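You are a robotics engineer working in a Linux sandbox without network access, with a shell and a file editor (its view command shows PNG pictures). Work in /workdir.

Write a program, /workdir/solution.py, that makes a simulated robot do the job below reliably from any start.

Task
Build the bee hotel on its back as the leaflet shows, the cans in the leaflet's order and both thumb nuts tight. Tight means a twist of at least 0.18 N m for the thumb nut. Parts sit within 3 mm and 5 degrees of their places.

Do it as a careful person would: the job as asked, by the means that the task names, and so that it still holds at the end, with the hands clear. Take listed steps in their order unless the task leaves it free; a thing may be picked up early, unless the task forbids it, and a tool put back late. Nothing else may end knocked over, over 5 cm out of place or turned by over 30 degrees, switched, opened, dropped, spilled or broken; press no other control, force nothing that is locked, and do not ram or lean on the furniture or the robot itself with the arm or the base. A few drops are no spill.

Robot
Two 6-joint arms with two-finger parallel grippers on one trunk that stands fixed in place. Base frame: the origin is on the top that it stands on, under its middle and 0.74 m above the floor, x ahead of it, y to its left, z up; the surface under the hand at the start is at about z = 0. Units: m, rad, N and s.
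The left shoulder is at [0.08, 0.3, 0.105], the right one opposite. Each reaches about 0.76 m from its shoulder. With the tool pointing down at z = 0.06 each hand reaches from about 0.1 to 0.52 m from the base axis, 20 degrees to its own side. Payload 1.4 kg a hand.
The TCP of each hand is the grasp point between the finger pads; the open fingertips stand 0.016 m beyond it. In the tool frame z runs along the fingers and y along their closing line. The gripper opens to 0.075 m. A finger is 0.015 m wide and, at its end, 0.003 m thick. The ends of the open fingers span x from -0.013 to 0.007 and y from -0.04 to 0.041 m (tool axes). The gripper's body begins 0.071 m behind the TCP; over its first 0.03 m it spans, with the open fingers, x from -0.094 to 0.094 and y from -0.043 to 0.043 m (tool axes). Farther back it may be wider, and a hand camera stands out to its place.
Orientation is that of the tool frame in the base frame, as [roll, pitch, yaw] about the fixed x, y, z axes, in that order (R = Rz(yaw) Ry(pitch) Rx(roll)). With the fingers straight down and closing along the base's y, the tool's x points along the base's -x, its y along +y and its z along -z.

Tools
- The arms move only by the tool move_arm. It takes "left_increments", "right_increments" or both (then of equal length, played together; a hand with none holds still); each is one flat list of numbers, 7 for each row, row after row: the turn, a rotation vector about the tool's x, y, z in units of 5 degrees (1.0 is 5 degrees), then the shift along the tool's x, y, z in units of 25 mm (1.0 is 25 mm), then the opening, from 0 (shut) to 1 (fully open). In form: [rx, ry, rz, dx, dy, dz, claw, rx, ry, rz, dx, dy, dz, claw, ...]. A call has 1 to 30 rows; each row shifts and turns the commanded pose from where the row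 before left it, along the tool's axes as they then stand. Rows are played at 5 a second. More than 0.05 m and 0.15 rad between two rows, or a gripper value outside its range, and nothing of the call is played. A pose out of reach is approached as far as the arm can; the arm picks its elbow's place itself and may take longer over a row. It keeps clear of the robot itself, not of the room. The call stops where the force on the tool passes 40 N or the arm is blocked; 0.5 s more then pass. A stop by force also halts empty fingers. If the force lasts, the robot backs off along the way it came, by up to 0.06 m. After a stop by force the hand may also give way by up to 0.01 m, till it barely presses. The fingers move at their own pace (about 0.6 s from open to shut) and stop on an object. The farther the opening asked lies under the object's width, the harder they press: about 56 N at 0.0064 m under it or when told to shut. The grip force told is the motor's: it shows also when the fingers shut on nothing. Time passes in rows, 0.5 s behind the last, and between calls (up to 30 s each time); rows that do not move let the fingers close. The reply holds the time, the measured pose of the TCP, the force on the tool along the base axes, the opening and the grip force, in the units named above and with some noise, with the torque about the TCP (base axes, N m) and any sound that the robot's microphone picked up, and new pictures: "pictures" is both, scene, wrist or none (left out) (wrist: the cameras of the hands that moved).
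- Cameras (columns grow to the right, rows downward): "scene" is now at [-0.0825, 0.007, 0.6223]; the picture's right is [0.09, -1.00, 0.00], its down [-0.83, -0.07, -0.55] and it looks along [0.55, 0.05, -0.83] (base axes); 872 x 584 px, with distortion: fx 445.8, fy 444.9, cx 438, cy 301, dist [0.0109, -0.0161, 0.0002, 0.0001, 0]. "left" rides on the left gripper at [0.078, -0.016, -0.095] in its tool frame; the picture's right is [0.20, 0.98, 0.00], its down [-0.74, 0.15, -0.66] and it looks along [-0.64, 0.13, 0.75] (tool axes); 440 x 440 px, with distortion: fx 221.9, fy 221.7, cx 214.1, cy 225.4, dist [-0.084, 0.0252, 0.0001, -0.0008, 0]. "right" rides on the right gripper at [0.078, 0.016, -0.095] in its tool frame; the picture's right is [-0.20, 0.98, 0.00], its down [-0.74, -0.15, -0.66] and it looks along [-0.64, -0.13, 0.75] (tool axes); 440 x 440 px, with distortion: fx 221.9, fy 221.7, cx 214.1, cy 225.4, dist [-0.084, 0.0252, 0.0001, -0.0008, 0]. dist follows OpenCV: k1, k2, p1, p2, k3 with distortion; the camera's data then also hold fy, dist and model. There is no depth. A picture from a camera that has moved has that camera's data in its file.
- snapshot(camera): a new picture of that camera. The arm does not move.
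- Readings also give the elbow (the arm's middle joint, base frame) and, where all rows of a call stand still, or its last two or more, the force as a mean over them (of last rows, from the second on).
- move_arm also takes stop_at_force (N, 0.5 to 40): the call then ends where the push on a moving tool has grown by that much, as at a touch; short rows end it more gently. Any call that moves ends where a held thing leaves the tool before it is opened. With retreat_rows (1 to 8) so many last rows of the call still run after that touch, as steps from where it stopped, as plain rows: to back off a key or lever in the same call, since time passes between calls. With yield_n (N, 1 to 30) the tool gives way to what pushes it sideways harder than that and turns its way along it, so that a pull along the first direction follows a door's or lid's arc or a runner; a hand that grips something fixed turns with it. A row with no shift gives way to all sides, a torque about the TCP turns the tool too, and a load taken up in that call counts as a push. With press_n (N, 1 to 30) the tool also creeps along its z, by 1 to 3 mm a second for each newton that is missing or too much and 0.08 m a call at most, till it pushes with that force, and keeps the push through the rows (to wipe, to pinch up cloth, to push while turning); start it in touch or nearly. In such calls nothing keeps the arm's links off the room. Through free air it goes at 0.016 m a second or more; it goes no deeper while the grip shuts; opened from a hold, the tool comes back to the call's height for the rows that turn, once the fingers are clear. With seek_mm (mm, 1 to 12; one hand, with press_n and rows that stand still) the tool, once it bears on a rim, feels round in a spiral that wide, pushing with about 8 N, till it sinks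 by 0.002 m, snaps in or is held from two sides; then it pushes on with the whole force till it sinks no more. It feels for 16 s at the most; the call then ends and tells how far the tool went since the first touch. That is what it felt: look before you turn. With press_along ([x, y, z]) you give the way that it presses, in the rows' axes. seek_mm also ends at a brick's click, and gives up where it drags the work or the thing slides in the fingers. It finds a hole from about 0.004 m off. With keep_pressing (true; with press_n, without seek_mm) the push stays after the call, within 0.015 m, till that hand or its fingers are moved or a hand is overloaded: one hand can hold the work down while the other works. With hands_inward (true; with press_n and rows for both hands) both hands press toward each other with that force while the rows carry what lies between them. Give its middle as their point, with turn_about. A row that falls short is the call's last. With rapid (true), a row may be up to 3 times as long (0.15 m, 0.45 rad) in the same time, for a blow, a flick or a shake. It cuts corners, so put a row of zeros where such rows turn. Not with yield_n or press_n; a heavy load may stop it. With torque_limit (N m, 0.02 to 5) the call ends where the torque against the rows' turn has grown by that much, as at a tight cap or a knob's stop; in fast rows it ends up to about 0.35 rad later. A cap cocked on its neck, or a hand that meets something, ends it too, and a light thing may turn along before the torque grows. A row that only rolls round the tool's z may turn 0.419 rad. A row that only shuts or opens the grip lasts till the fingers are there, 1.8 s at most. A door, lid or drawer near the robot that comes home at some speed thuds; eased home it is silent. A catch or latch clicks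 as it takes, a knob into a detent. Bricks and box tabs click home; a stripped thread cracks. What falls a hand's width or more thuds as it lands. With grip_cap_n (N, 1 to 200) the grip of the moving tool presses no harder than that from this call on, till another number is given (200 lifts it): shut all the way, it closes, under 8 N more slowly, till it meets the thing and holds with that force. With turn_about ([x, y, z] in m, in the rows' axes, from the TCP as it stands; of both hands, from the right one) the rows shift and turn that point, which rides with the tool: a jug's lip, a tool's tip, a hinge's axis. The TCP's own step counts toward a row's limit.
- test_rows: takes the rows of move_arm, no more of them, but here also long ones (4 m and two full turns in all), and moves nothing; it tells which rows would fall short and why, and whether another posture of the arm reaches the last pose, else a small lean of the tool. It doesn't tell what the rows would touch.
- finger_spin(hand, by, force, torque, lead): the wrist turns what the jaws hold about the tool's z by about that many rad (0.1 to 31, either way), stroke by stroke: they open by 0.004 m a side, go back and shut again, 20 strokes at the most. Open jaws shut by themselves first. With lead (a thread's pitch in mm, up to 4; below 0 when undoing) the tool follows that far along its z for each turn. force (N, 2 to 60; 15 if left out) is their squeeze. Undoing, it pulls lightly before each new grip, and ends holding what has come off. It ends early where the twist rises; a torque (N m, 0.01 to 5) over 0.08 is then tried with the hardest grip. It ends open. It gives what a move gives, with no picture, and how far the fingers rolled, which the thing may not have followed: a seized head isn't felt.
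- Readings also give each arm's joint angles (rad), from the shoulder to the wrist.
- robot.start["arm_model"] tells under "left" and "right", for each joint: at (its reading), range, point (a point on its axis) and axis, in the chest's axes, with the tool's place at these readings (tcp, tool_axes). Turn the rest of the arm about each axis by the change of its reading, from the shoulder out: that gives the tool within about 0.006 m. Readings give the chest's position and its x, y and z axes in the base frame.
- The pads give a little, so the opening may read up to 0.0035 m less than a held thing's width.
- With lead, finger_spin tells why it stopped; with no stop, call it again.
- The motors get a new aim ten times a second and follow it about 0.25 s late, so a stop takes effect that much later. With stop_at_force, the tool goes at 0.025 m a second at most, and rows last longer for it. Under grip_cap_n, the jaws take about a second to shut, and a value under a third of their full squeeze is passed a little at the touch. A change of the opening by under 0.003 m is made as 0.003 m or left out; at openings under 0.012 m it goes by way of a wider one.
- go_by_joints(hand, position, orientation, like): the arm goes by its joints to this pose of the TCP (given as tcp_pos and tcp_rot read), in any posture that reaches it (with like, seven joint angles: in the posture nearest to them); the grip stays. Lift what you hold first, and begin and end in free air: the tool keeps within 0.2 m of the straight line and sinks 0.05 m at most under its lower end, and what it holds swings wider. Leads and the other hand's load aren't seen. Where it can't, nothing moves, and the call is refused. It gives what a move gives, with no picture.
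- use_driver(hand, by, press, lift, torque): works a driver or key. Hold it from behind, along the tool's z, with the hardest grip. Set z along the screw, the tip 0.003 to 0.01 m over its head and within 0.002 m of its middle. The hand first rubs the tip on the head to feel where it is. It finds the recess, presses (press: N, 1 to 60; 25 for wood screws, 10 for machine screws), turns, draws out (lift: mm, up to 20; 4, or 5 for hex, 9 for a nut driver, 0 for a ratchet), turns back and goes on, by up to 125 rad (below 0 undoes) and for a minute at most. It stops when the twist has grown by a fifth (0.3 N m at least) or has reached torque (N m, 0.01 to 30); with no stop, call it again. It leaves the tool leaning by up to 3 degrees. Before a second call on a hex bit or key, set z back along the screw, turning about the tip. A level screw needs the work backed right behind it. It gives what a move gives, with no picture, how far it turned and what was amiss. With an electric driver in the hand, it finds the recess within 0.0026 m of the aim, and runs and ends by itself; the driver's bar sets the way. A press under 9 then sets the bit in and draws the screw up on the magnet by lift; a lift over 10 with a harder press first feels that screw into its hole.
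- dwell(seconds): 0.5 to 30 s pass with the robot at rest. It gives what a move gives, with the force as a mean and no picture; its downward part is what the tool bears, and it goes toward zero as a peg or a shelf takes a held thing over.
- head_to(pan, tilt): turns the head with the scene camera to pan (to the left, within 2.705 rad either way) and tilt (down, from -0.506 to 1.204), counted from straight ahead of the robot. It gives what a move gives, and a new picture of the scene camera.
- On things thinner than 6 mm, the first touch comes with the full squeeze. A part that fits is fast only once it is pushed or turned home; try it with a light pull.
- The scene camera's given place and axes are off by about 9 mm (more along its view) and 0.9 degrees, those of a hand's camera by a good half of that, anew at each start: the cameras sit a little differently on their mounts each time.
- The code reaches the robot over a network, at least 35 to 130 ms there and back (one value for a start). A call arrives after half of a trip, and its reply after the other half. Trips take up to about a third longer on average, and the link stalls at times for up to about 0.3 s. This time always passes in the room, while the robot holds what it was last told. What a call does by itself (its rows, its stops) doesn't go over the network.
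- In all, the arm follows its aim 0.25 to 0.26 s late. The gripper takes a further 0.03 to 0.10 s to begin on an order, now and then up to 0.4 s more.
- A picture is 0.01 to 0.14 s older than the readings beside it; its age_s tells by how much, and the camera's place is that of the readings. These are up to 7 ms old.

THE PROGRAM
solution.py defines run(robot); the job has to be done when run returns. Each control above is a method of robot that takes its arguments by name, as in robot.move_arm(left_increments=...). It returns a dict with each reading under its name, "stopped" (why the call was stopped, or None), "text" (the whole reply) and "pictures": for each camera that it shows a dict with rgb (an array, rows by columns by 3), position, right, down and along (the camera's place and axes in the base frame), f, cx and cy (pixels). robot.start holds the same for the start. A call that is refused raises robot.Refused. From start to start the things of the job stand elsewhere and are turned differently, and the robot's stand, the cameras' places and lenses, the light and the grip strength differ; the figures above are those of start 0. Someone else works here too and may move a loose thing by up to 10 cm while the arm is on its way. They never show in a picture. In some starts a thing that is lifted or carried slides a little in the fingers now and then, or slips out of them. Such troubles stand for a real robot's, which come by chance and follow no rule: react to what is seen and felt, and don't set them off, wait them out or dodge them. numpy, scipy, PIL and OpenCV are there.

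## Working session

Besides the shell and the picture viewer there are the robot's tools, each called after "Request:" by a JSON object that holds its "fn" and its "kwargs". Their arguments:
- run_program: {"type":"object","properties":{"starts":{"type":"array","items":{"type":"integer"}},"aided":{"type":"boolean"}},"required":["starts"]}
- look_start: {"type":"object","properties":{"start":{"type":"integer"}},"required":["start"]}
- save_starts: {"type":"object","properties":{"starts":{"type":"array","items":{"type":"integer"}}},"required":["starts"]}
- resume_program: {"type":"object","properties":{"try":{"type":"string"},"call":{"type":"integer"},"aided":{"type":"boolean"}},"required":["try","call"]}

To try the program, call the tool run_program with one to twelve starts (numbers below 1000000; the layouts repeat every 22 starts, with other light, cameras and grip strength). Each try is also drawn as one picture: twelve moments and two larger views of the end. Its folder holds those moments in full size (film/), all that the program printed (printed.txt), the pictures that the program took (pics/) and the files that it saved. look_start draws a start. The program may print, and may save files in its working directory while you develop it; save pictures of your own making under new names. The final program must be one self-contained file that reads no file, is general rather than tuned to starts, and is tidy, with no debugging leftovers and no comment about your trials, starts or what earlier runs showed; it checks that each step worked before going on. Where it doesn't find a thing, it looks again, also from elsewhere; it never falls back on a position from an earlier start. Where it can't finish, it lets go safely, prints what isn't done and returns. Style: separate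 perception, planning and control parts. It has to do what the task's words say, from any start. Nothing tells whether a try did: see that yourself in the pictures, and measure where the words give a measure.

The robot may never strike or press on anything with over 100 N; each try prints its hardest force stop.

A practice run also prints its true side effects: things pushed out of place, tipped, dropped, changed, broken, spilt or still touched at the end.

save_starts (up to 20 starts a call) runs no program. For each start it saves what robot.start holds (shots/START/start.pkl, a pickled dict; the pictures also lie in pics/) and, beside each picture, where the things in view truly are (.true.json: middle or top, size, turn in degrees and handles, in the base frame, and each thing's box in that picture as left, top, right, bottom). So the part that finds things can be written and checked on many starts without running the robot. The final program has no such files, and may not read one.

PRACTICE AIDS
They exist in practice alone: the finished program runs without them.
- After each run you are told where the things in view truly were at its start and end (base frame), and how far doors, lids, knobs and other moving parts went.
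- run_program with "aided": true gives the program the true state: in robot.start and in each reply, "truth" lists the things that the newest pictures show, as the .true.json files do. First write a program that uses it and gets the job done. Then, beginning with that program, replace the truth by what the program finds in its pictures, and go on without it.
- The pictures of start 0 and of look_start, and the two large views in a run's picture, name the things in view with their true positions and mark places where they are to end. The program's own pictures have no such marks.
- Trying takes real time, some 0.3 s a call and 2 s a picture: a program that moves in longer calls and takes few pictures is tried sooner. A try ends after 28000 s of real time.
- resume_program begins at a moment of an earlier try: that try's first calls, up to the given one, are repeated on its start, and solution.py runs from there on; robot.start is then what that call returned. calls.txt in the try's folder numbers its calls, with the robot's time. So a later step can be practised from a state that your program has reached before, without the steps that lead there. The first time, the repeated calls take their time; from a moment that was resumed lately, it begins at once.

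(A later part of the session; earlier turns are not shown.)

```bash
cd /workdir; cat src/a_geometry.py src/b_shape.py src/b_things.py
```

```text
import functools
import itertools
import math
from dataclasses import dataclass, replace

import cv2
import numpy as np
from scipy import ndimage
from scipy.optimize import linear_sum_assignment
from scipy.spatial import ConvexHull
from scipy.spatial.transform import Rotation

# ======================================================================================
# Geometry. Lengths are in mm and angles in rad; a pose is a 4 x 4 matrix, and a twist
# is a small change of a pose in its own axes: three turns, then three shifts.
# ======================================================================================

DEG = math.pi / 180
UP = np.array([0.0, 0.0, 1.0])


def turn(vector):
    return cv2.Rodrigues(np.asarray(vector, float))[0]


def turn_vector(matrix):
    return Rotation.from_matrix(matrix).as_rotvec()


def pose_of(rotation=None, place=(0, 0, 0)):
    pose = np.eye(4)
    if rotation is not None:
        pose[:3, :3] = rotation
    pose[:3, 3] = place
    return pose


def level_pose(x, y, z=0.0, yaw=0.0):
    return pose_of(turn([0, 0, yaw]), (x, y, z))


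def level_poses(places):
    """Upright poses on the table for any stack of (x, y, yaw)."""
    x, y, yaw = np.moveaxis(np.asarray(places, float), -1, 0)
    poses = np.tile(np.eye(4), x.shape + (1, 1))
    poses[..., 0, 0], poses[..., 0, 1], poses[..., 0, 3] = np.cos(yaw), -np.sin(yaw), x
    poses[..., 1, 0], poses[..., 1, 1], poses[..., 1, 3] = np.sin(yaw), np.cos(yaw), y
    return poses


def inverse(pose):
    return pose_of(pose[:3, :3].T, -pose[:3, :3].T @ pose[:3, 3])


def apply(pose, points):
    return np.asarray(points, float) @ pose[:3, :3].T + pose[:3, 3]


def apply_each(poses, points):
    return points @ np.swapaxes(poses[..., :3, :3], -1, -2) + poses[..., None, :3, 3]


def shifted(pose, shift):
    return pose_of(pose[:3, :3], pose[:3, 3] + shift)


def twisted(pose, twist):
    return pose @ pose_of(turn(twist[:3]), twist[3:])


def twist_between(start, end):
    step = inverse(start) @ end
    return np.r_[turn_vector(step[:3, :3]), step[:3, 3]]


def skew(v):
    return np.array([[0, -v[2], v[1]], [v[2], 0, -v[0]], [-v[1], v[0], 0]])


def adjoint(pose):
    """Carries a twist from a child's axes to its parent's; pose is the child in the parent."""
    rotation = pose[:3, :3]
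    return np.block([[rotation, np.zeros((3, 3))], [skew(pose[:3, 3]) @ rotation, rotation]])


def unit(vectors):
    return vectors / np.maximum(np.linalg.norm(vectors, axis=-1, keepdims=True), 1e-12)


def distance_to_segment(points, start, end):
    span, offsets = np.subtract(end, start), points - start
    shares = np.clip((offsets * span).sum(-1) / (span * span).sum(-1), 0, 1)
    return np.linalg.norm(offsets - shares[..., None] * span, axis=-1)


def wrap(angle, period=2 * math.pi):
    return (angle + period / 2) % period - period / 2


def yaw_of(pose):
    return math.atan2(pose[1, 0], pose[0, 0])


def lean_of(pose):
    return math.acos(min(1.0, max(-1.0, pose[2, 2])))


def circle(radius, count, centre=(0, 0)):
    angles = np.arange(count) * 2 * math.pi / count
    return np.c_[np.cos(angles), np.sin(angles)] * radius + centre


def rectangle(x0, x1, y0, y1):
    return np.array([(x0, y0), (x1, y0), (x1, y1), (x0, y1)], float)


def grid(x0, x1, y0, y1, pitch):
    return np.stack(np.meshgrid(np.arange(x0, x1 + 1e-6, pitch), np.arange(y0, y1 + 1e-6, pitch)), -1)


def at_height(outline, z):
    outline = np.asarray(outline, float).reshape(-1, 2)
    return np.c_[outline, np.full(len(outline), float(z))]


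class Solid:
    """A convex body, given by its corners."""

    def __init__(self, corners):
        self.corners = np.asarray(corners, float)
        self.planes = np.unique(ConvexHull(self.corners).equations.round(5), axis=0)
        self.centre = (self.corners.min(0) + self.corners.max(0)) / 2
        self.radius = np.linalg.norm(self.corners - self.centre, axis=1).max()

    @classmethod
    def prism(cls, outline, bottom, top):
        return cls(np.vstack([at_height(outline, bottom), at_height(outline, top)]))

    def distance(self, points):
        """A lower bound of the distance to each point; below zero inside."""
        return (points @ self.planes[:, :3].T + self.planes[:, 3]).max(-1)

    def hides(self, eye, points, margin):
        """Whether the body, grown by margin, lies between the eye and each point."""
        gap = self.planes[:, :3] @ eye + self.planes[:, 3] - margin
        rate = (points - eye) @ self.planes[:, :3].T
        reach = -gap / np.where(np.abs(rate) < 1e-9, 1e-9, rate)
        enter = np.where(rate < 0, reach, 0).max(1)
        leave = np.where(rate >= 0, reach, 1).min(1)
        return np.maximum(enter, 0) < np.minimum(leave, 1)


def skin(solids, pitch):
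    """Points about a pitch apart all over the faces of some solids."""
    points = [solid.corners for solid in solids]
    for solid in solids:
        for triangle in solid.corners[ConvexHull(solid.corners).simplices]:
            count = math.ceil(1.5 * np.ptp(triangle, axis=0).max() / pitch) + 1
            shares = np.array([(i, j, count - i - j) for i in range(count + 1) for j in range(count + 1 - i)])
            points.append(shares @ triangle / count)
    points = np.vstack(points)
    first = np.unique(np.round(points / pitch), axis=0, return_index=True)[1]
    return points[np.union1d(first, np.arange(sum(len(solid.corners) for solid in solids)))]


class Relief:
    """The height of the highest of some solids over each square mm of the table."""

    CORNER, SIZE = np.array([-150, -800]), np.array([900, 1600])

    def __init__(self, placed):
        self.heights = np.zeros(self.SIZE, np.uint8)
        for solid, pose in placed:
            self.raise_to(solid, pose)

    def cells(self, points):
        return np.clip(points[..., :2] - (self.CORNER - 0.5), 0, self.SIZE - 1).astype(np.int32)

    def raise_to(self, solid, pose):
        corners = apply(pose, solid.corners)
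        cells = self.cells(corners)
        low, high = cells.min(0), cells.max(0) + 1
        mask = np.zeros(high - low, np.uint8)
        cv2.fillConvexPoly(mask, cv2.convexHull(np.ascontiguousarray((cells - low)[:, ::-1])), 1)
        x, y = np.ogrid[low[0]:high[0], low[1]:high[1]]
        top = np.full(mask.shape, min(corners[:, 2].max(), 255))
        for a, b, c, d in solid.planes @ inverse(pose):
            if c > 0.3:
                top = np.minimum(top, -(a * (x + self.CORNER[0]) + b * (y + self.CORNER[1]) + d) / c)
        window = self.heights[low[0]:high[0], low[1]:high[1]]
        np.maximum(window, (np.maximum(top, 0) + 0.5).astype(np.uint8) * mask, out=window)

    def rested(self, poses, points):
        """The poses, each lowered till one of some points rests; and by how much its least supported side hangs free."""
        points, poses, near = apply_each(poses, points).astype(np.float32), poses.copy(), np.ones((5, 5), np.uint8)
        cells = tuple(np.moveaxis(self.cells(points), -1, 0))
        rises = (cv2.erode(self.heights, near)[cells] - points[..., 2]).max(1)
        gaps = points[..., 2] + rises[:, None] - cv2.dilate(self.heights, near, iterations=2)[cells]
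        offsets = points[..., :2] - points[..., :2].mean(1, keepdims=True)
        hangs = [np.where(offsets @ side > -1, gaps, np.inf).min(1) for side in np.float32(circle(1, 6))]
        poses[:, 2, 3] += rises
        return poses, np.max(hangs, 0).clip(0)


class Shape:
    """The model of a thing: convex solids, and the edges and coloured spots that a camera sees on it."""

    def __init__(self):
        self.solids, self.rods, self.strokes = [], [], []
        self.spots, self.normals, self.paints = np.zeros((0, 3)), np.zeros((0, 3)), np.zeros(0, str)

    def add_spots(self, points, normals, paint):
        points = np.reshape(points, (-1, 3))
        self.spots = np.vstack([self.spots, points])
        self.normals = np.vstack([self.normals, np.broadcast_to(normals, points.shape)])
        self.paints = np.r_[self.paints, [paint] * len(points)]

    def keep_spots(self, keep):
        self.spots, self.normals, self.paints = self.spots[keep], self.normals[keep], self.paints[keep]

    def add_line(self, start, end, weight=1.0):
        start, end = np.asarray(start, float), np.asarray(end, float)
        count = max(2, min(20, int(np.linalg.norm(end - start) / 4)))
        points = start + np.outer((np.arange(count) + 1) / (count + 1), end - start)
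        self.strokes.append((points, np.tile(unit(end - start), (count, 1)), weight, 0))

    def add_path(self, corners, z, weight=1.0):
        corners = at_height(corners, z)
        for start, end in zip(corners, corners[1:]):
            self.add_line(start, end, weight)

    def add_ring(self, centre, radius, z, weight=1.0, dark=0):
        """dark is 1 for a hole seen from above and -1 for one seen from below."""
        spokes = circle(1, 12 if radius < 4.5 else 20 if radius < 15 else 36)
        tangents = at_height(spokes @ [[0, 1], [-1, 0]], 0)
        self.strokes.append((at_height(spokes * radius + centre, z), tangents, weight, dark))

    def add_hole(self, centre, radius, z, paint="hole"):
        self.add_ring(centre, radius, z, dark=1)
        self.keep_spots(np.linalg.norm(self.spots - (*centre, z), axis=1) > radius + 1.5)
        self.add_spots(at_height(circle(radius * 0.35, 3, centre), z), UP, paint)

    def add_slab(self, outline, bottom, top, paint, pitch=20):
        """A prism with coloured spots, but without edges. The outline runs anticlockwise."""
        outline = np.asarray(outline, float)
        self.solids.append(Solid.prism(outline, bottom, top))
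        centre = outline.mean(0)
        for start, end in zip(outline, np.roll(outline, -1, 0)):
            count = max(1, int(np.linalg.norm(end - start) / pitch))
            along = start + np.outer((np.arange(count) + 0.5) / count, end - start)
            outward = unit(end - start) @ [[0, -1], [1, 0]]
            self.add_spots(at_height(along - outward * min(4, (start - centre) @ outward), top), UP, paint)
            for share in (0.3, 0.75):
                self.add_spots(at_height(along, bottom + (top - bottom) * share), (*outward, 0), paint)

    def add_walls(self, outline, bottom, top, foot_weight=0.3):
        """The edges of a prism."""
        self.add_path([*outline, outline[0]], top)
        self.add_path([*outline, outline[0]], bottom, foot_weight)
        for x, y in outline:
            self.add_line((x, y, bottom), (x, y, top))

    def add_box(self, depth, length, height, paint, foot=0.0, foot_weight=0.3, pitch=20):
        outline = rectangle(-depth / 2, depth / 2, -length / 2, length / 2)
        self.add_slab(outline, 0, height, paint, pitch)
        self.add_walls(outline, foot, height, foot_weight)

    def add_rod(self, radius, bottom, top, paint, end_paint=None, centre=(0, 0), end_weights=(0.6, 1.0)):
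        self.solids.append(Solid.prism(circle(radius, 16, centre), bottom, top))
        self.rods.append((np.array([(*centre, bottom), (*centre, top)], float), radius))
        for z, weight in zip((bottom, top), end_weights):
            if weight:
                self.add_ring(centre, radius, z, weight)
        if paint:
            for share in np.linspace(0.15, 0.85, 3) if top - bottom > 20 else [0.5]:
                self.add_spots(at_height(circle(radius, 12, centre), bottom + (top - bottom) * share),
                               at_height(circle(1, 12), 0), paint)
            self.add_spots(at_height(circle(radius * 0.78, 10, centre), top), UP, end_paint or paint)

    def with_contents(self, contents):
        """This shape together with others, given as (shape, pose in it)."""
        whole = Shape()
        for shape, pose in [(self, np.eye(4)), *contents]:
            whole.solids += [Solid(apply(pose, solid.corners)) for solid in shape.solids]
            whole.rods += [(apply(pose, ends), radius) for ends, radius in shape.rods]
            whole.strokes += [(apply(pose, points), tangents @ pose[:3, :3].T, weight, dark)
                              for points, tangents, weight, dark in shape.strokes]
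            whole.spots = np.vstack([whole.spots, apply(pose, shape.spots)])
            whole.normals = np.vstack([whole.normals, shape.normals @ pose[:3, :3].T])
            whole.paints = np.r_[whole.paints, shape.paints]
        return whole

    def main_paint(self):
        paints, amounts = np.unique(self.paints, return_counts=True)
        return paints[amounts.argmax()]

    def corners(self):
        return np.vstack([solid.corners for solid in self.solids])

    def edges(self, eye):
        """Points, tangents, weights, dark sides and stroke numbers of all edges, seen from eye."""
        strokes = list(self.strokes)
        for (start, end), radius in self.rods:
            axis, count = unit(end - start), max(3, int(np.linalg.norm(end - start) / 4))
            away = np.cross(axis, np.cross(eye - start, axis))
            half = math.acos(min(1.0, radius / max(np.linalg.norm(away), 1e-6)))
            points = start + np.outer((np.arange(count) + 1) / (count + 1), end - start)
            for angle in (-half, half):
                strokes.append((points + radius * turn(angle * axis) @ unit(away), np.tile(axis, (count, 1)), 1.0, 0))
        sizes = [len(stroke[0]) for stroke in strokes]
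        return (np.vstack([stroke[0] for stroke in strokes]), np.vstack([stroke[1] for stroke in strokes]),
                np.repeat([stroke[2] for stroke in strokes], sizes),
                np.repeat([stroke[3] for stroke in strokes], sizes), np.repeat(np.arange(len(strokes)), sizes))


# ======================================================================================
# The kit. A thing's origin is the middle of its foot; the frame's x points to the gable.
# ======================================================================================

FLOOR, POCKET, SHELF, WALL, STUD_TOP = 10.0, 26.3, 42.5, 56.0, 76.8     # heights in the frame
SLOTS = (-54.8, 11.2)
CORK_HOLES = ((33.9, 53.9), (33.9, -53.9))
LOG_HOLE = (45.8, 0.0)
STUDS = ((87.3, 45.0), (87.3, -45.0))
CAN_SPOTS = ((-86.8, 55.8), (-86.8, 0.0), (-86.8, -55.8))   # left to right, as the leaflet draws them
BLOCK_HOLES = [(x * 13.45, y * 21.0) for x in (1, -1) for y in (3, 1, -1, -3)]
RACK_HOLES = [(x * 21.0, y * 22.0, 6.0) for x in (1, -1) for y in (3, 1, -1, -3)]
STAND_SLOTS = [(-26.0, 0.0, 8.0), (26.0, 0.0, 8.0)]
ROOF_THICKNESS = 14.0
THREAD, THREAD_PITCH, THREAD_MOUTH = 5.7, 1.0, 1.9      # a nut's way down its stud, and how far it sinks before that
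BLOCK_SPOT, BLOCK_HOLE_DEPTH = (-21.8, 0.0), 40.0
CAN_COLOURS = ("red", "yellow", "blue")
TURN_STEP = 15 * DEG


def frame_shape():
    shape = Shape()
    outer = np.array([(-126.5, -97), (58.2, -97), (126, 0), (58.2, 97), (-126.5, 97)])
    inner = np.array([(-114.8, -84.8), (51.7, -84.8), (111.5, 0), (51.7, 84.8), (-114.8, 84.8)])
    for i in range(5):
        shape.add_slab([outer[i - 1], outer[i], inner[i], inner[i - 1]], 0, WALL, "cedar", 45)
    shape.add_slab(inner, 0, FLOOR, "cedar", 45)
    shape.add_slab(rectangle(16.5, 74, -70.3, 70.3), 0, SHELF, "cedar", 45)
    shape.add_walls(outer, 1.5, WALL)
    shape.add_path(inner[1:4], WALL)
    shape.add_path(inner[[4, 0]], WALL)
    shape.add_line((74, -45, SHELF), (74, 45, SHELF))
    for side in (-1, 1):
        cheeks = [slot + half for slot in SLOTS for half in (-4.35, 4.35)]
        notches = zip(np.repeat(cheeks, 2), side * np.array([84.8, 89.8, 89.8, 84.8] * 2))
        shape.add_path([(-114.8, side * 84.8), *notches, (51.7, side * 84.8)], WALL)
        for x in cheeks:
            shape.add_line((x, side * 84.8, FLOOR), (x, side * 84.8, WALL), 0.5)
        shape.add_line((16.5, side * 70.3, SHELF), (55, side * 70.3, SHELF))
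    for centre, radius in zip((*CORK_HOLES, LOG_HOLE), (10.95, 10.95, 23.65)):
        shape.add_ring(centre, radius, SHELF)
    for stud in STUDS:
        shape.add_rod(3.05, WALL, STUD_TOP, None, centre=stud, end_weights=(0, 1))
    return shape


def box_shape(depth, length, height, paint, **options):
    shape = Shape()
    shape.add_box(depth, length, height, paint, **options)
    return shape


def block_shape():
    shape = box_shape(56.2, 168, 62, "pine", foot=1.5)
    for hole in BLOCK_HOLES:
        shape.add_hole(hole, 8.47, 62)
    return shape


def cane_shape():
    shape = Shape()
    shape.add_rod(7.88, 1.2, 72, "bamboo", end_weights=(1, 0))
    shape.add_ring((0, 0), 7.4, 71.6)
    shape.add_ring((0, 0), 4.85, 72, 0.25, dark=1)
    return shape


def can_shape(colour):
    shape = Shape()
    shape.add_rod(26.2, 1.5, 72, colour, "reeds", end_weights=(0.6, 0))
    shape.add_ring((0, 0), 25.0, 72, dark=1)
    return shape


def cork_shape():
    shape = Shape()
    shape.add_rod(10.35, 2, 45, "cork")
    shape.add_hole((0, 0), 2.5, 45)
    return shape


def log_shape():
    shape = Shape()
    shape.add_rod(22.8, 3.5, 54, "bark", "pine")
    shape.add_hole((0, 0), 2.8, 54)
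    return shape


def roof_shape():
    shape = Shape()
    outline = np.array([(52.1, 0), (-23.4, 107.8), (-55.2, 107.8), (20.3, 0), (-55.2, -107.8), (-23.4, -107.8)])
    shape.add_slab(outline[:4], 0, ROOF_THICKNESS, "green")
    shape.add_slab(outline[[3, 4, 5, 0]], 0, ROOF_THICKNESS, "green")
    shape.add_walls(outline, 0, ROOF_THICKNESS, 0.6)
    for _, y in STUDS:
        shape.add_hole((0, y), 3.3, ROOF_THICKNESS)
    return shape


def nut_shape():
    shape = Shape()
    shape.add_rod(12.95, 3.5, 14, "brass", end_weights=(0.6, 0))
    shape.add_rod(8, 0, 3.5, None, end_weights=(0.6, 0))
    shape.add_ring((0, 0), 12.1, 14)
    shape.add_ring((0, 0), 3.0, 0, dark=-1)
    shape.add_hole((0, 0), 3.0, 14)
    return shape


def on_leaflet(places):
    """Points of the leaning A3 sheet, given as (to the left of its middle, up from its foot)."""
    places = np.asarray(places, float)
    return places[..., :1] * (0, 1, 0) + places[..., 1:] * (math.sin(30 * DEG), 0, math.cos(30 * DEG)) + 2 * UP


def leaflet_shape():
    shape, facing = Shape(), (-math.cos(30 * DEG), 0, math.sin(30 * DEG))
    sheet = on_leaflet(rectangle(-210, 210, 0, 298))
    shape.solids.append(Solid(np.vstack([sheet, sheet * (1, 1, 0) + (5, 0, 0)])))
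    outlines = [rectangle(-210, 210, 0, 298)[[0, 1, 2, 3, 0]],
                [(134, 62), (139, 35), (139, 26), (87, 12), (66, 53)], [(-73, 53), (-73, 10), (-124, 10), (-124, 53)],
                [(-71, 58), (-99, 79), (-127, 58)]]
    steps = [(y, z) for y in (151, 50, -50, -151) for z in (219, 131)]
    outlines += [np.add(step, [(16, 21), (32, -10), (32, -20), (-14, -31), (-29, 1)]) for step in steps]
    for corners in map(on_leaflet, outlines):
        for start, end in zip(corners, corners[1:]):
            shape.add_line(start, end)
    for centre in [*steps, (102, 47), (-99, 40)]:
        shape.add_spots(on_leaflet(np.add(centre, [(-16, 8), (20, -15), (-8, -20), (2, 15)])), facing, "print")
        shape.add_spots(on_leaflet(np.add(centre, [(-42, 0), (41, 12), (25, -31), (-35, -22)])), facing, "paper")
    shape.add_spots(on_leaflet([(y, 286) for y in range(-190, 40, 40)] + [(185, 30), (0, 30), (-185, 30)]), facing, "paper")
    shape.add_spots(on_leaflet([(118, 78), (90, 83), (69, 65), (-78, 61), (-99, 74), (-120, 61)]), facing, "green")
    return shape


@dataclass(eq=False)
class Kind:
    name: str
    shape: Shape
    period: float = 0.0         # the turn after which it looks the same; 0 for a round thing
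    count: int = 1
    least: tuple = (0.5, 0.55)  # the colour score and the edge score at which it counts as found
    contents: tuple = ()        # (kind, place) of what stands in it at first
    width: float = 0.0          # between the fingers
    depth: float = 0.0          # how far the fingertips reach below its top
    mass: float = 0.0           # kg
    lead_in: float = 2.0        # how far off sideways it still finds its seat
    holds: tuple = ((0.0, 0.0, 0.0),)   # where to grip it: x, y and the heading along the fingers' faces
    twist: float = 0.0          # how far it is turned in its seat before it is let go
    righted: "Kind" = None      # what a fallen part becomes by a quarter turn towards standing
    quarter: np.ndarray = None  # the axes of that kind in its own

    @property
    def upright(self):
        return self.righted.upright if self.righted else self

    @property
    def standing(self):
        """The axes of the upright kind in its own."""
        return self.quarter @ self.righted.standing if self.righted else np.eye(4)

    @property
    def height(self):
        return self.shape.corners()[:, 2].max()

    @property
    def foot(self):
        """The corners of its foot; just the middle for a round thing."""
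        corners = self.shape.corners()
        return corners[corners[:, 2] < 0.1] if self.period else np.zeros((1, 3))

    def turns(self):
        """The turns about its axis that leave it the same."""
        return level_poses([(0, 0, yaw) for yaw in np.arange(0, 2 * math.pi - 1e-6, self.period or TURN_STEP)])


def tipped(kind, name, yaw, period, depth, holds, shape=None):
    """The form of a fallen part from which a quarter turn about its y axis leads to a kind, turned by yaw."""
    rotation = turn([0, 90 * DEG, 0]) @ turn([0, 0, yaw])
    corners = kind.shape.corners() @ rotation.T
    low, high = corners.min(0), corners.max(0)
    quarter = pose_of(rotation, -(low + high) / 2 * (1, 1, 0) - low[2] * UP)
    return replace(kind, name=f"{kind.upright.name} {name}", shape=Shape().with_contents([(shape or kind.shape, quarter)]),
                   period=period, width=high[1] - low[1], depth=depth, twist=0.0, righted=kind, quarter=quarter,
                   holds=tuple(itertools.product(holds, [0], (0, math.pi))))


def fallen_rod(kind, underside=None):
    """A round part on its side and, if the paint of its underside tells that from its top, on its head."""
    radius, shape = kind.width / 2, kind.shape.with_contents([])
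    if underside:
        shape.add_spots(at_height(np.vstack([circle(0.78 * radius, 10), circle(1, 3)]), 0), -UP, underside)
    end = kind.height / 2 - min(0.3 * kind.height, 12)
    lying = tipped(kind, "on its side", 0, math.pi * (2 if underside else 1), radius + min(radius - 1.5, 11), (end, 0, -end), shape)
    return (lying, tipped(lying, "on its head", 0, 0, max(kind.depth, 12.5), [0])) if underside else (lying,)


def fallen_box(kind, period, depth):
    """A long part on its end, and on the side that it can only leave by way of that."""
    end = tipped(kind, "on its end", 90 * DEG, period, 70, [kind.height / 2 - 10])
    return end, tipped(end, "on its side", 90 * DEG, period, depth, (10, 35, -35))


DIVIDER = Kind("divider", box_shape(8.1, 177.6, 45, "pine", foot=0.7), math.pi, 2, (0.4, 0.5),
               width=8.1, depth=11.5, mass=0.035, lead_in=1.0, holds=((0, -16, 90 * DEG),))
BLOCK = Kind("block", block_shape(), math.pi, 1, (0.5, 0.66), width=56.2, depth=14, mass=0.25, holds=((0, 0, 90 * DEG),))
CANE = Kind("cane", cane_shape(), 0, 8, width=15.7, depth=15, mass=0.008, lead_in=1.6)
CANS = {colour: Kind(f"{colour} can", can_shape(colour), 0, 1, (0.45, 0.58), width=52.4, depth=20, mass=0.06)
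        for colour in CAN_COLOURS}
CORK = Kind("cork", cork_shape(), 0, 2, (0.65, 0.55), width=20.7, depth=11, mass=0.004)
LOG = Kind("log", log_shape(), 0, 1, (0.55, 0.6), width=45.6, depth=18, mass=0.05)
ROOF = Kind("roof", roof_shape(), 2 * math.pi, 1, (0.42, 0.6), width=26.0, depth=11.5, mass=0.05, lead_in=1.0,
            holds=tuple((36.2 - 0.7 * y, side * y, side * -55 * DEG + back)
                        for y in (24, 70) for side in (-1, 1) for back in (0, math.pi)))
NUT = Kind("thumb nut", nut_shape(), 0, 2, (0.6, 0.6), width=25.9, depth=10.5, mass=0.03, lead_in=0.8, twist=30 * DEG)
FRAME = Kind("frame", frame_shape(), 2 * math.pi, 1, (0.5, 0.6))
LEAFLET = Kind("leaflet", leaflet_shape(), 2 * math.pi, 1, (0.4, 0.45))
RACK = Kind("rack", box_shape(80, 180, 26, "grey"), math.pi, 1, (0.45, 0.55), tuple((CANE, hole) for hole in RACK_HOLES))
STAND = Kind("stand", box_shape(90, 100, 22, "grey", pitch=12), math.pi, 1, (0.33, 0.48),
             tuple((DIVIDER, slot) for slot in STAND_SLOTS))
ON_THE_TABLE = (FRAME, LEAFLET, RACK, BLOCK, STAND, ROOF, *CANS.values(), LOG, NUT, CORK)
FALLEN = {DIVIDER: fallen_box(DIVIDER, math.pi, 7), BLOCK: fallen_box(BLOCK, 2 * math.pi, 20), ROOF: (),
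          CANE: fallen_rod(CANE), LOG: fallen_rod(LOG), CORK: fallen_rod(CORK, "cork"), NUT: fallen_rod(NUT, "brass"),
          **{can: fallen_rod(can, colour) for colour, can in CANS.items()}}


# ======================================================================================
# The robot's body. The gripper is given in the tool's axes, x towards its camera.
# ======================================================================================

HANDS = ("left", "right")
FINGERTIP = 16.0
FULL_OPENING, FULL_GRIP = 75.0, 200
FIXTURES = [Solid.prism(circle(56, 12), 0, 45),
            Solid(np.vstack([at_height(circle(32, 12), 45), at_height(circle(32, 12, (-125, 0)), 400)])),
            *(Solid.prism(rectangle(24, 96, y - 102, y + 102), 0, 6) for y in (-300, 300)),
            *(Solid.prism(circle(50, 12, (60, y)), 0, 140) for y in (-300, 300))]
BODY_ZONES = [((44, 0, 0), (-172, 0, 500), 39), ((0, 0, 28), (0, 0, 30), 71),      # capsules that the robot keeps its hands out of
              *(((61, y, 0), (61, y, 139), 60) for y in (-300, 300)),
              *(((65, y - 80, 41), (65, y + 80, 41), 51) for y in (-300, 300))]


def other_hand(hand):
    return HANDS[1 - HANDS.index(hand)]


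@functools.lru_cache(maxsize=None)
def gripper_solids(opening):
    """Two tips, two finger roots, the rail, the motor and the camera."""
    def finger(side, sections):
        return Solid([(x, side * (opening / 2 + y), z) for z, back, thickness in sections
                      for x, y in ((7.5, 0), (7.5, thickness), (back, 0), (back, thickness / 2))])

    tips = [finger(side, [(FINGERTIP, -5, 2.8), (-13.5, -30, 7.6)]) for side in (-1, 1)]
    roots = [finger(side, [(-13.5, -30, 7.6), (-52, -64, 25), (-71, -70, 25)]) for side in (-1, 1)]
    return (*tips, *roots, Solid.prism(rectangle(-94, 5, -50, 50), -101, -69),
            Solid.prism(circle(36, 8, (-44, 0)), -200, -100),
            Solid([(x, y, z) for y in (-40, 40) for x, z in ((58, -75), (94, -85), (100, -118), (-10, -135), (-10, -100))]))


def guard_points(hand, opening):
    """The points of a gripper that must not enter a zone round the robot's body."""
    pairs = [(x, side * y, z) for x, y, z in ((-5, opening / 2 + 12, -7), (-43, opening / 2 + 26, -48), (-79, 50, -70), (-5, 50, -60))
             for side in (-1, 0, 1)]
    return np.array([*pairs, (-22, 0, -206), (80, -18 if hand == "left" else 18, -118)], float)


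def finger_shape(hand, opening):
    """The edges by which a hand's camera sees its own fingers."""
    shape, near = Shape(), -1 if hand == "left" else 1
    for side, outer, inner in (
            (near, [(6.6, 2.8, 14), (6.7, 7.6, -13.4), (6.7, 25.2, -55.6), (6.4, 25.3, -63.8)], (-0.6, 2.5)),
            (-near, [(6.6, 3.0, 14), (7.1, 7.4, -13.7), (6.7, 23.1, -50.3), (5.3, 24.7, -63.3)], (-0.3, 2.5))):
        for path in (outer, [(-6.0, inner[0], 12), (-52.8, inner[1], -40)]):
            corners = (np.array(path) + (0, opening / 2, 0)) * (1, side, 1)
            for start, end in zip(corners, corners[1:]):
                shape.add_line(start, end)
    return shape


def arm_solids(linkage):
    """Hulls round the links at their home pose, each with the number of the joint that carries it."""
    def hull(*balls):
        ball = np.vstack([at_height(circle(1, 8), 0), at_height(circle(0.65, 4), 0.9), at_height(circle(0.65, 4), -0.9)])
        return Solid(np.vstack([centre + radius * ball for centre, radius in balls]))

    foot, shoulder, elbow, knuckle, yaw, _ = linkage.pivots
    back = unit(np.cross(knuckle - elbow, linkage.axes[2]))
    return [(0, hull((foot - 35 * UP, 48), (foot, 48), (shoulder, 48))), (1, hull((shoulder, 40), (elbow, 44))),
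            (2, hull((elbow, 52), (elbow + 60 * back + 0.25 * (knuckle - elbow), 52))),
            (2, hull((elbow + 60 * back + 0.25 * (knuckle - elbow), 44), (knuckle + 25 * back, 50))),
            (3, hull((knuckle, 44), (yaw, 38)))]
```

```bash
cd /workdir; cat src/c_linkage.py src/d_view.py src/e_search.py
```

```text
# ======================================================================================
# The arms' kinematics
# ======================================================================================

JOINTS = [0, 1, 3, 4, 5, 6]     # the readings hold a seventh joint that this arm lacks
LEAST_ELBOW = 0.6               # a straighter arm does not come to rest


class Linkage:
    """One arm as the motors read it: a turning base, three joints in a plane, wrist yaw and roll."""

    def __init__(self, start, hand):
        model, chest = start["arm_model"][hand], np.array(start["chest position"]) * 1000
        self.home = np.array(model["at"])[JOINTS]
        self.low, self.high = np.array(model["range"])[JOINTS].T
        self.low[2] = max(self.low[2], LEAST_ELBOW)
        self.pivots = np.array(model["point"])[JOINTS] * 1000 + chest
        self.axes = unit(np.array(model["axis"], float)[JOINTS])
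        self.skews = np.array([skew(axis) for axis in self.axes])
        self.tool = pose_of(Rotation.from_matrix(np.array(model["tool_axes"]).T).as_matrix(),
                            np.array(model["tcp"]) * 1000 + chest)
        self.base = self.pivots[0] * [1, 1, 0]
        wrist = self.pivots[5] + self.axes[5] * (self.axes[5] @ (self.pivots[4] - self.pivots[5]))
        self.wrist = apply(inverse(self.tool), wrist)
        outward = unit((wrist - self.base) * [1, 1, 0])
        shoulder, elbow, knuckle, wrist = ((point - self.base) @ (outward + 1j * UP)
                                           for point in (*self.pivots[1:4], wrist))
        self.shoulder, self.upper, self.fore = shoulder, abs(elbow - shoulder), abs(knuckle - elbow)
        self.knuckle = (knuckle - wrist) * np.exp(-1j * np.angle(1j * self.tool[:3, 2] @ (outward + 1j * UP)))
        self.signs = np.sign([self.axes[0] @ UP, -1, -1, -1, self.axes[4] @ outward, self.axes[5] @ self.tool[:3, 2]])
        self.home_bends = self.bends(self.tool)[0]

    def frames(self, joints):
        """How far each of the six links is displaced from its home pose; joints may be stacked."""
        angles = (np.asarray(joints, float) - self.home)[..., None, None]
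        rotations = np.eye(3) + np.sin(angles) * self.skews + (1 - np.cos(angles)) * (self.skews @ self.skews)
        frames = np.zeros(rotations.shape[:-2] + (4, 4))
        frames[..., :3, :3], frames[..., 3, 3] = rotations, 1
        frames[..., :3, 3] = self.pivots - (rotations @ self.pivots[..., None])[..., 0]
        for link in range(1, 6):
            frames[..., link, :, :] = frames[..., link - 1, :, :] @ frames[..., link, :, :]
        return frames

    def forward(self, joints):
        return self.frames(joints)[..., 5, :, :] @ self.tool

    def hinges(self, joints):
        """A point on each joint's axis, and that axis."""
        frames = self.frames(joints)
        return ((frames[..., :3, :3] @ self.pivots[..., None])[..., 0] + frames[..., :3, 3],
                (frames[..., :3, :3] @ self.axes[..., None])[..., 0])

    def jacobian(self, joints):
        """The tool's twist for a turn of each joint."""
        tool, (pivots, axes) = self.forward(joints), self.hinges(joints)
        return np.hstack([axes @ tool[:3, :3], np.cross(axes, tool[:3, 3] - pivots) @ tool[:3, :3]]).T

    def bends(self, tools):
        """The six angles that put the tool at each pose, and whether the arm is long enough."""
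        wrist = tools[..., :3, :3] @ self.wrist + tools[..., :3, 3] - self.base
        heading = np.arctan2(wrist[..., 1], wrist[..., 0])
        outward = unit(wrist * [1, 1, 0])
        plane, fingers = outward + 1j * UP, tools[..., :3, 2]
        pitch = np.angle(1j * (fingers * plane).sum(-1))
        yaw = np.arcsin(np.clip((fingers * np.cross(UP, outward)).sum(-1), -1, 1))
        ahead = np.cos(pitch)[..., None] * outward + np.sin(pitch)[..., None] * UP
        roll = np.arctan2((tools[..., :3, 1] * ahead).sum(-1), -(tools[..., :3, 0] * ahead).sum(-1))
        span = (wrist * plane).sum(-1) + self.knuckle * np.exp(1j * pitch) - self.shoulder
        cosine = (self.upper ** 2 + np.abs(span) ** 2 - self.fore ** 2) / (2 * self.upper * np.abs(span))
        upper = np.angle(span) + np.arccos(np.clip(cosine, -1, 1))
        fore = np.angle(span - self.upper * np.exp(1j * upper))
        return np.stack([heading, upper, fore - upper, pitch - fore, yaw, roll], -1), np.abs(cosine) < 1

    def solve(self, tools):
        """Joints for each pose of the tool, and by how much they stay within their ranges."""
        bends, long_enough = self.bends(tools)
        joints = self.home + self.signs * (bends - self.home_bends)
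        return joints, np.where(long_enough, np.minimum(joints - self.low, self.high - joints).min(-1), -1.0)


# ======================================================================================
# Perception: pictures
# ======================================================================================

# A paint's logarithmic green, red over green and blue over green, less the table's; then their deviations.
PAINTS = {
    "table": ((0.0, 0.0, 0.0), (0.45, 0.035, 0.05)),
    "cedar": ((-0.67, 0.24, -0.11), (0.4, 0.05, 0.07)),
    "pine": ((-0.27, 0.12, -0.14), (0.3, 0.045, 0.06)),
    "hole": ((-1.3, 0.12, -0.4), (0.45, 0.25, 0.4)),
    "bamboo": ((-0.38, 0.04, -0.41), (0.35, 0.04, 0.1)),
    "grey": ((-0.62, -0.045, 0.135), (0.35, 0.045, 0.06)),
    "red": ((-1.15, 0.88, 0.0), (0.4, 0.22, 0.12)),
    "yellow": ((-0.15, 0.1, -1.05), (0.4, 0.08, 0.3)),
    "blue": ((-0.75, -0.4, 0.67), (0.4, 0.15, 0.18)),
    "reeds": ((-0.8, 0.08, -0.02), (0.4, 0.07, 0.09)),
    "cork": ((-0.35, 0.15, -0.12), (0.35, 0.045, 0.055)),
    "bark": ((-1.08, 0.065, 0.045), (0.3, 0.05, 0.07)),
    "green": ((-0.5, -0.62, -0.22), (0.4, 0.16, 0.1)),
    "brass": ((-0.4, 0.16, -0.77), (0.45, 0.07, 0.2)),
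    "paper": ((0.2, -0.14, 0.24), (0.3, 0.05, 0.07)),
    "print": ((-0.5, 0.08, 0.0), (0.45, 0.15, 0.17)),
}


def sample(image, pixels):
    """Bilinear values of an image at pixels of any shape (..., 2)."""
    flat = np.asarray(pixels, np.float32).reshape(-1, 2)
    padded = np.zeros((-(-len(flat) // 512) * 512 or 512, 2), np.float32)
    padded[:len(flat)] = flat
    values = cv2.remap(image, padded.reshape(-1, 512, 2), None, cv2.INTER_LINEAR, borderMode=cv2.BORDER_REPLICATE)
    return values.reshape((-1,) + image.shape[2:])[:len(flat)].reshape(np.shape(pixels)[:-1] + image.shape[2:])


class View:
    """One picture with its lens, and the camera's pose as the robot reads it."""

    def __init__(self, camera, picture):
        self.camera = camera
        self.rgb = np.asarray(picture["rgb"])[..., :3]
        self.image = self.rgb.astype(np.float32)
        self.size = np.array(self.rgb.shape[1::-1])
        self.focal = np.array([picture["f"], picture.get("fy", picture["f"])], float)
        self.centre = np.array([picture["cx"], picture["cy"]], float)
        self.lens = np.array(picture.get("dist", np.zeros(5)), float)
        axes = np.array([picture["right"], picture["down"], picture["along"]]).T
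        self.read_pose = pose_of(Rotation.from_matrix(axes).as_matrix(), np.array(picture["position"]) * 1000)
        self.gradients, self.likenesses = {}, {}
        self.table_tint = None

    def project(self, points):
        """Pixels of points that are given in the camera's axes."""
        depth = np.maximum(points[..., 2], 1.0)
        x, y = np.clip(points[..., 0] / depth, -2, 2), np.clip(points[..., 1] / depth, -2, 2)
        k1, k2, p1, p2, k3 = self.lens
        r2 = x * x + y * y
        gain = 1 + r2 * (k1 + r2 * (k2 + r2 * k3))
        return np.stack([x * gain + 2 * p1 * x * y + p2 * (r2 + 2 * x * x),
                         y * gain + 2 * p2 * x * y + p1 * (r2 + 2 * y * y)], -1) * self.focal + self.centre

    def rays(self, pixels):
        pixels = np.asarray(pixels, float)
        rays = np.concatenate([(pixels - self.centre) / self.focal, np.ones(pixels.shape[:-1] + (1,))], -1)
        for _ in range(8):
            rays[..., :2] += (pixels - self.project(rays)) / self.focal
        return rays

    def shows(self, points, pixels=None, border=3):
        pixels = self.project(points) if pixels is None else pixels
        ahead = points[..., 2] > np.maximum(10, 0.55 * np.linalg.norm(points[..., :2], axis=-1))
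        return ahead & (pixels > border).all(-1) & (pixels < self.size - 1 - border).all(-1)

    def coarse_rays(self):
        """The rays of every other column and row."""
        return self.rays(grid(0, self.size[0] - 1, 0, self.size[1] - 1, 2))

    def tints(self):
        return np.log(cv2.GaussianBlur(self.image, (0, 0), 0.7) + 6) @ np.float32([[0, 1, 0], [1, -1, -1], [0, 0, 1]])

    def likeness(self, paint):
        """For each pixel, from 0 to 1, how surely it shows this paint and not the table."""
        def kernel(name):
            mean, deviation = np.float32(PAINTS[name])
            return 1 / (1 + (((self.tints - self.table_tint - mean) / deviation) ** 2).sum(-1) / 6) ** 4

        if paint not in self.likenesses:
            own = kernel(paint)
            self.likenesses[paint] = own if paint == "table" else own / (own + self.likeness("table") + 0.04)
        return self.likenesses[paint]

    def gradient(self, blur):
        """The colour gradients along columns and rows, relative to the local brightness."""
        if blur not in self.gradients:
            smooth = cv2.GaussianBlur(self.image, (0, 0), blur)
            level = cv2.GaussianBlur(self.image.mean(2), (0, 0), 5)[..., None] + 25
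            self.gradients[blur] = [cv2.Sobel(smooth, -1, dx, 1 - dx, ksize=3, scale=(blur + 0.5) / 8) / level
                                    for dx in (1, 0)]
        return self.gradients[blur]

    def contrast(self, pixels, normals, dark, blur):
        """How strong an edge across each normal is; with dark set, only one that darkens that way."""
        along_u, along_v = (sample(image, pixels) for image in self.gradient(blur))
        across = along_u * normals[..., :1] + along_v * normals[..., 1:]
        mean = across.mean(-1, keepdims=True)
        strength = np.sqrt(mean[..., 0] ** 2 + 6 * ((across - mean) ** 2).mean(-1))
        return np.where(dark * mean[..., 0] > 0, 0, strength)


@dataclass
class Fit:
    pose: np.ndarray            # of the thing, in the camera's axes
    information: np.ndarray     # what the picture tells about that pose's twist
    pull: np.ndarray            # how the picture draws on that twist, against the expectation
    score: float                # the share of the model's edges that the picture shows
    surprise: float             # the squared distance from the expected pose, in deviations
    count: int


class Outline:
    """The visible edge points of one thing in one view, for finding that thing's pose."""

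    def __init__(self, view, shape, pose, blockers):
        """pose is the thing in the camera's axes; blockers are (solid, its pose there, margin)."""
        self.view = view
        points, tangents, weights, dark, strokes = shape.edges(inverse(pose)[:3, 3])
        keep = view.shows(apply(pose, points))
        own = [(solid, pose, -0.25) for solid in shape.solids]
        keep[keep] = in_sight(apply(pose, points[keep]), own + blockers)
        self.points, self.tangents, self.weights, self.dark, self.strokes = (
            values[keep] for values in (points, tangents, weights, dark, strokes))

    def project(self, pose):
        """Pixels and normals of the points, and how a twist of the thing moves each along its normal."""
        nudges = np.vstack([np.zeros(3), 0.01 * np.eye(3)])
        pixels, *nudged = self.view.project(apply(pose, self.points + nudges[:, None]))
        slopes = (np.stack(nudged, -1) - pixels[..., None]) / 0.01
        along = unit(np.einsum("nij,nj->ni", slopes, self.tangents))
        normals = np.c_[along[:, 1], -along[:, 0]]
        pull = np.einsum("ni,nij->nj", normals, slopes)
        return pixels, normals, np.c_[np.cross(self.points, pull), pull]

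    def match(self, pose, reach):
        """Each point's distance to the nearest good edge, the trust in that edge, and the slopes."""
        pixels, normals, slopes = self.project(pose)
        steps = np.arange(-math.ceil(2 * reach + 1), math.ceil(2 * reach + 1) + 0.1, 0.5)
        along = np.c_[-normals[:, 1], normals[:, 0]]
        spots = pixels[:, None] + steps[:, None] * normals[:, None]
        strength = sum(self.view.contrast(spots + side * along[:, None], normals[:, None], self.dark[:, None], 0.6)
                       for side in (-1, 0, 1)) / 3
        before, here, after = strength[:, :-2], strength[:, 1:-1], strength[:, 2:]
        peaks = (here >= before) & (here > after)
        merit = peaks * here / (here + 0.06) * np.exp(-0.5 * (steps[1:-1] / reach) ** 2)
        rows, best = np.arange(len(pixels)), merit.argmax(1)
        before, here, after = before[rows, best], here[rows, best], after[rows, best]
        offsets = steps[1:-1][best] + 0.25 * (before - after) / np.minimum(before - 2 * here + after, -1e-9)
        trust = peaks[rows, best] * here ** 2 / (here ** 2 + 0.03 ** 2)
        return np.clip(offsets, steps[0], steps[-1]), trust, slopes

    def blur_of(self, pose, prior):
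        """By how many pixels the edges may lie off."""
        slopes = self.project(pose)[2]
        return math.sqrt(np.percentile(((slopes @ prior) * slopes).sum(1), 80))

    def fit(self, start, expected, prior, reach):
        """Draws the model from start onto the picture's edges, beginning so many pixels off."""
        pose, stiffness = start, np.linalg.inv(prior)
        for reach in [wide for wide in (6, 4, 3, 2, 1.5) if wide <= reach] + [1.2, 1.0]:
            offsets, trust, slopes = self.match(pose, reach)
            pull, step = stiffness @ twist_between(pose, expected), np.zeros(6)
            for _ in range(3):
                weights = 4 * trust * self.weights / (1 + ((offsets - slopes @ step) / (0.45 * reach)) ** 2) ** 2
                information = slopes.T @ (weights[:, None] * slopes)
                step = np.linalg.solve(information + stiffness, slopes.T @ (weights * offsets) + pull)
            pose = twisted(pose, step)
        hits = trust * np.exp(-0.5 * ((offsets - slopes @ step) / 0.6) ** 2)
        twist = twist_between(expected, pose)
        return Fit(pose, information, stiffness @ twist, np.average(hits, weights=self.weights),
                   twist @ stiffness @ twist, len(hits))

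    def likely_poses(self, pose, prior, count):
        """The poses, among many drawn from the prior, at which most edges meet edges of the picture."""
        step = max(1, len(self.points) // 70)
        points, dark, normals = self.points[::step], self.dark[::step], self.project(pose)[1][::step]
        draws, root = np.random.default_rng(0).normal(size=(900, 6)), np.linalg.cholesky(prior)
        width = self.blur_of(pose, prior)
        for blur in (2.5, 1.5, 1.5):
            twists = draws @ root.T
            turned = Rotation.from_rotvec(twists[:, :3]).as_matrix() @ points.T
            pixels = self.view.project(apply(pose, turned.transpose(0, 2, 1) + twists[:, None, 3:]))
            contrast = self.view.contrast(pixels, normals, dark, blur)
            order = np.argsort(0.002 * (draws ** 2).sum(1) - (contrast / (contrast + 0.06)).mean(1))
            best = []
            for index in order[:200]:
                if len(best) < 8 and all(np.abs(pixels[index] - pixels[other]).mean() > blur for other in best):
                    best.append(index)
            jitter = np.random.default_rng(1).normal(size=(60, 1, 6)) * min(1.0, 1.2 * blur / width)
            draws = np.vstack([draws[best], (draws[best] + jitter).reshape(-1, 6)])
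        return [twisted(pose, twists[index]) for index in best[:count]]


def in_sight(points, blockers):
    """Which points, in a camera's axes, no blocker hides; blockers are (solid, its pose there, margin)."""
    clear, rays = np.ones(len(points), bool), unit(points)
    for solid, pose, margin in blockers:
        centre = pose[:3, :3] @ solid.centre + pose[:3, 3]
        near = clear & (centre @ centre - np.maximum(rays @ centre, 0) ** 2 < (solid.radius + 2 * abs(margin)) ** 2)
        if near.any():
            back = inverse(pose)
            clear[near] = ~solid.hides(back[:3, 3], apply(back, points[near]), margin)
    return clear


def best_fit(view, shape, expected, prior, blockers, least=12):
    """Fits a shape that is expected at a pose in the camera's axes; None if too little of it shows."""
    outline = Outline(view, shape, expected, blockers)
    if len(outline.points) < least:
        return None
    blur = outline.blur_of(expected, prior)
    fit = outline.fit(expected, expected, prior, max(1.5, 2 * blur))
    if blur > 2:
        fits = [outline.fit(start, expected, prior, 3) for start in outline.likely_poses(expected, prior, 3)]
        fit = max([fit, *fits], key=lambda fit: fit.score - 0.003 * fit.surprise)
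    if blur > 1:
        outline = Outline(view, shape, fit.pose, blockers)
        fit = outline.fit(fit.pose, expected, prior, 1.5) if len(outline.points) >= least else None
    return fit


# ======================================================================================
# Perception: searching a picture for a thing by its colours
# ======================================================================================

class Search:
    """Looks for things in one view from a known pose. They count where they stand so far ahead of the blockers."""

    UNSEEN = 0.3    # what a hidden spot counts

    def __init__(self, view, camera, blockers, ahead=12):
        self.view, self.eye, self.to_camera, self.blockers = view, camera[:3, 3], inverse(camera), blockers
        self.depths = np.full(view.coarse_rays.shape[:2], 1e5, np.float32)
        for solid, pose, margin in blockers:
            self.draw(solid, pose, margin)
        self.depths -= ahead

    def draw(self, solid, pose, margin):
        """Enters the depth of a solid's front for each pixel that it covers."""
        corners = apply(pose, solid.corners + unit(solid.corners - solid.centre) * margin)
        if (corners[:, 2] > 5).all():
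            mask, planes = np.zeros(self.depths.shape, np.uint8), solid.planes @ inverse(pose)
            cv2.fillConvexPoly(mask, cv2.convexHull((self.view.project(corners) / 2).round().astype(np.int32)), 1)
            fronts, covered = planes[planes[:, 3] > 0], mask > 0
            depths = fronts[:, 3] / np.maximum(-self.view.coarse_rays[covered] @ fronts[:, :3].T, 1e-6)
            self.depths[covered] = np.minimum(self.depths[covered], np.minimum(depths.max(1, initial=0), corners[:, 2].max()))

    def visible(self, points):
        """Pixels of points in the base frame, and whether each is in plain sight."""
        seen = apply(self.to_camera, points).astype(np.float32)
        pixels = self.view.project(seen)
        columns, rows = np.moveaxis(np.clip(pixels + 1, 0, self.view.size - 1).astype(int) // 2, -1, 0)
        return pixels, self.view.shows(seen, pixels) & (self.depths[rows, columns] > seen[..., 2])

    def table_tint(self):
        """The table's colour in this picture, if enough of it shows."""
        pixels, visible = self.visible(at_height(grid(100, 480, -400, 400, 10), 0))
        pixels = pixels[visible]
        tints = sample(self.view.tints, pixels[sample(self.view.image, pixels).max(-1) < 245])
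        return np.median(tints, 0) if len(tints) > 60 else None

    def colour_scores(self, shape, poses, limit=150):
        """For each pose in the base frame: how well the spots have their paints, and the surroundings not."""
        step = max(1, len(shape.spots) // limit)
        spots, normals, paints = shape.spots[::step], shape.normals[::step], shape.paints[::step]
        rotations = poses[:, :3, :3].transpose(0, 2, 1)
        points = spots @ rotations + poses[:, None, :3, 3]
        weights = np.clip(((normals @ rotations) * unit(self.eye - points)).sum(-1) - 0.15, 0, 0.5)
        pixels, visible = self.visible(points)
        logs, shares = 0, 1e-6
        for paint in set(paints):
            own = paints == paint
            values = np.where(visible[:, own], sample(self.view.likeness(paint), pixels[:, own]), self.UNSEEN)
            weight = weights[:, own].sum(1) + 1e-6
            logs += np.sqrt(weight) * np.log((values * weights[:, own]).sum(1) / weight + 0.03)
            shares += np.sqrt(weight)
        middle, bearings = pixels.mean(1, keepdims=True), circle(1, 8)
        halo = middle + (1.3 * ((pixels - middle) @ bearings.T).max(1) + 3)[..., None] * bearings
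        return np.exp(logs / shares) * (1 - 0.6 * sample(self.view.likeness(shape.main_paint()), halo).mean(1))

    def candidates(self, shape, rest, yaws, area, count):
        """The likeliest poses of a shape that lies as rest does, within an area and a range of yaws."""
        corners = apply(rest, shape.corners())
        radius, height = np.linalg.norm(corners[:, :2], axis=1).max(), corners[:, 2].mean()
        pitch = float(np.clip(radius / 7, 3.5, 14))
        yaw_pitch = 1.8 * pitch / radius if yaws[1] > yaws[0] else 0
        places = grid(*area, pitch)
        pixels, visible = self.visible(places @ np.eye(2, 3) + (*corners[:, :2].mean(0), height))
        density = sample(self.view.likeness(shape.main_paint()), pixels) * visible
        near, wide = (ndimage.uniform_filter(density, max(1, round(size * radius / pitch))) for size in (1, 3.5))
        order = np.argsort((0.7 * wide - near).ravel())[:600 if yaw_pitch else 3000]
        places = places.reshape(-1, 2)[order[near.ravel()[order] > 0.04]]
        trials = np.array([(*place, yaw) for place in places for yaw in np.arange(yaws[0], yaws[1] + 1e-6, yaw_pitch or 1)])
        nudges = np.array(list(itertools.product((-1, 0, 1), (-1, 0, 1), (-1, 0, 1) if yaw_pitch else (0,))))
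        best = []
        for level in range(4 if len(trials) else 0):
            scores = np.concatenate([self.colour_scores(shape, level_poses(part) @ rest, 200 if level else 50)
                                     for part in np.array_split(trials, 1 + len(trials) // 2000)])
            best = []
            for index in np.argsort(-scores)[:400]:
                if len(best) < 2 * count and all(
                        np.linalg.norm(trials[index, :2] - other[:2]) > min(0.8 * radius, 30) or
                        abs(wrap(trials[index, 2] - other[2], max(yaws[1] - yaws[0], 3))) > 0.5 for _, other in best):
                    best.append((scores[index], trials[index]))
            trials = np.vstack([trial + nudges * (pitch, pitch, yaw_pitch) * 0.7 / 1.8 ** level for _, trial in best])
        return [(score, level_poses(trial) @ rest) for score, trial in best[:count]]


def propped_poses(searches, shape, relief, tilts, area, count):
    """By the colours in several views: the likeliest poses of a shape that rests on other things, tilted about y and x."""
    dice, corners = np.random.default_rng(0), shape.corners()
    size, ends = np.ptp(corners, axis=0).max(), shape.rods[0][0] if shape.rods else corners
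    points, seeds = skin(shape.solids, max(5.0, size / 12)), dice.uniform((*area[::2], 0), (*area[1::2], 130), (200000, 3))
    density = dice.random(len(seeds))
    for search in searches:
        pixels, visible = search.visible(seeds)
        density *= np.where(visible, sample(search.view.likeness(shape.main_paint()), pixels), search.UNSEEN) + 0.05

    def judge(trials):
        poses = level_poses(trials[:, :3])
        poses[:, :3, :3] = Rotation.from_euler("ZYX", trials[:, 2:]).as_matrix()
        poses, hangs = relief.rested(poses @ pose_of(None, -corners.mean(0)), points)
        colours = np.mean([search.colour_scores(shape, poses, 70) for search in searches], 0)
        return poses, colours * (0.55 + 0.45 * np.exp(-(hangs / 12) ** 2))

    places = np.tile(seeds[np.argsort(-density)[:1500], :2], (8, 1)) + dice.normal(size=(12000, 2)) * size / 10
    trials = np.c_[places, dice.uniform(-math.pi, math.pi, len(places)), dice.uniform(-1, 1, (len(places), 2)) ** 3 * tilts]
    for level in range(9):
        poses, scores = map(np.concatenate, zip(*map(judge, np.array_split(trials, 1 + len(trials) // 1500))))
        marks, best = np.sort(apply_each(poses, ends), 1), []
        for index in np.argsort(-scores)[:1000]:
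            if len(best) < 48 - 5 * level and (np.abs(marks[best] - marks[index]).max((1, 2)) > size / 6).all():
                best.append(index)
        jitter = dice.normal(size=(60, 1, 5)) * np.r_[size / 10, size / 10, 0.25, 0.25 * np.array(tilts)] * 0.72 ** level
        trials = np.vstack([trials[best], (trials[best] + jitter).reshape(-1, 5)])
    return poses[best[:count]]


def joint_fit(searches, shape, pose):
    """Fits a shape to the edges in several views; gives a fit with their mean score, and the pose in the base frame."""
    for _ in range(2):
        doubt, fits = spread(4, 4), []
        for search in searches:
            fit = best_fit(search.view, shape, search.to_camera @ pose, doubt + spread(0.4, 1.2), search.blockers, 16)
            if fit:
                fits.append(fit)
                pose, doubt = inverse(search.to_camera) @ fit.pose, np.linalg.inv(np.linalg.inv(doubt) + 0.2 * fit.information)
    return fits and replace(fits[0], score=np.average([fit.score for fit in fits], weights=[fit.count for fit in fits])), pose
```

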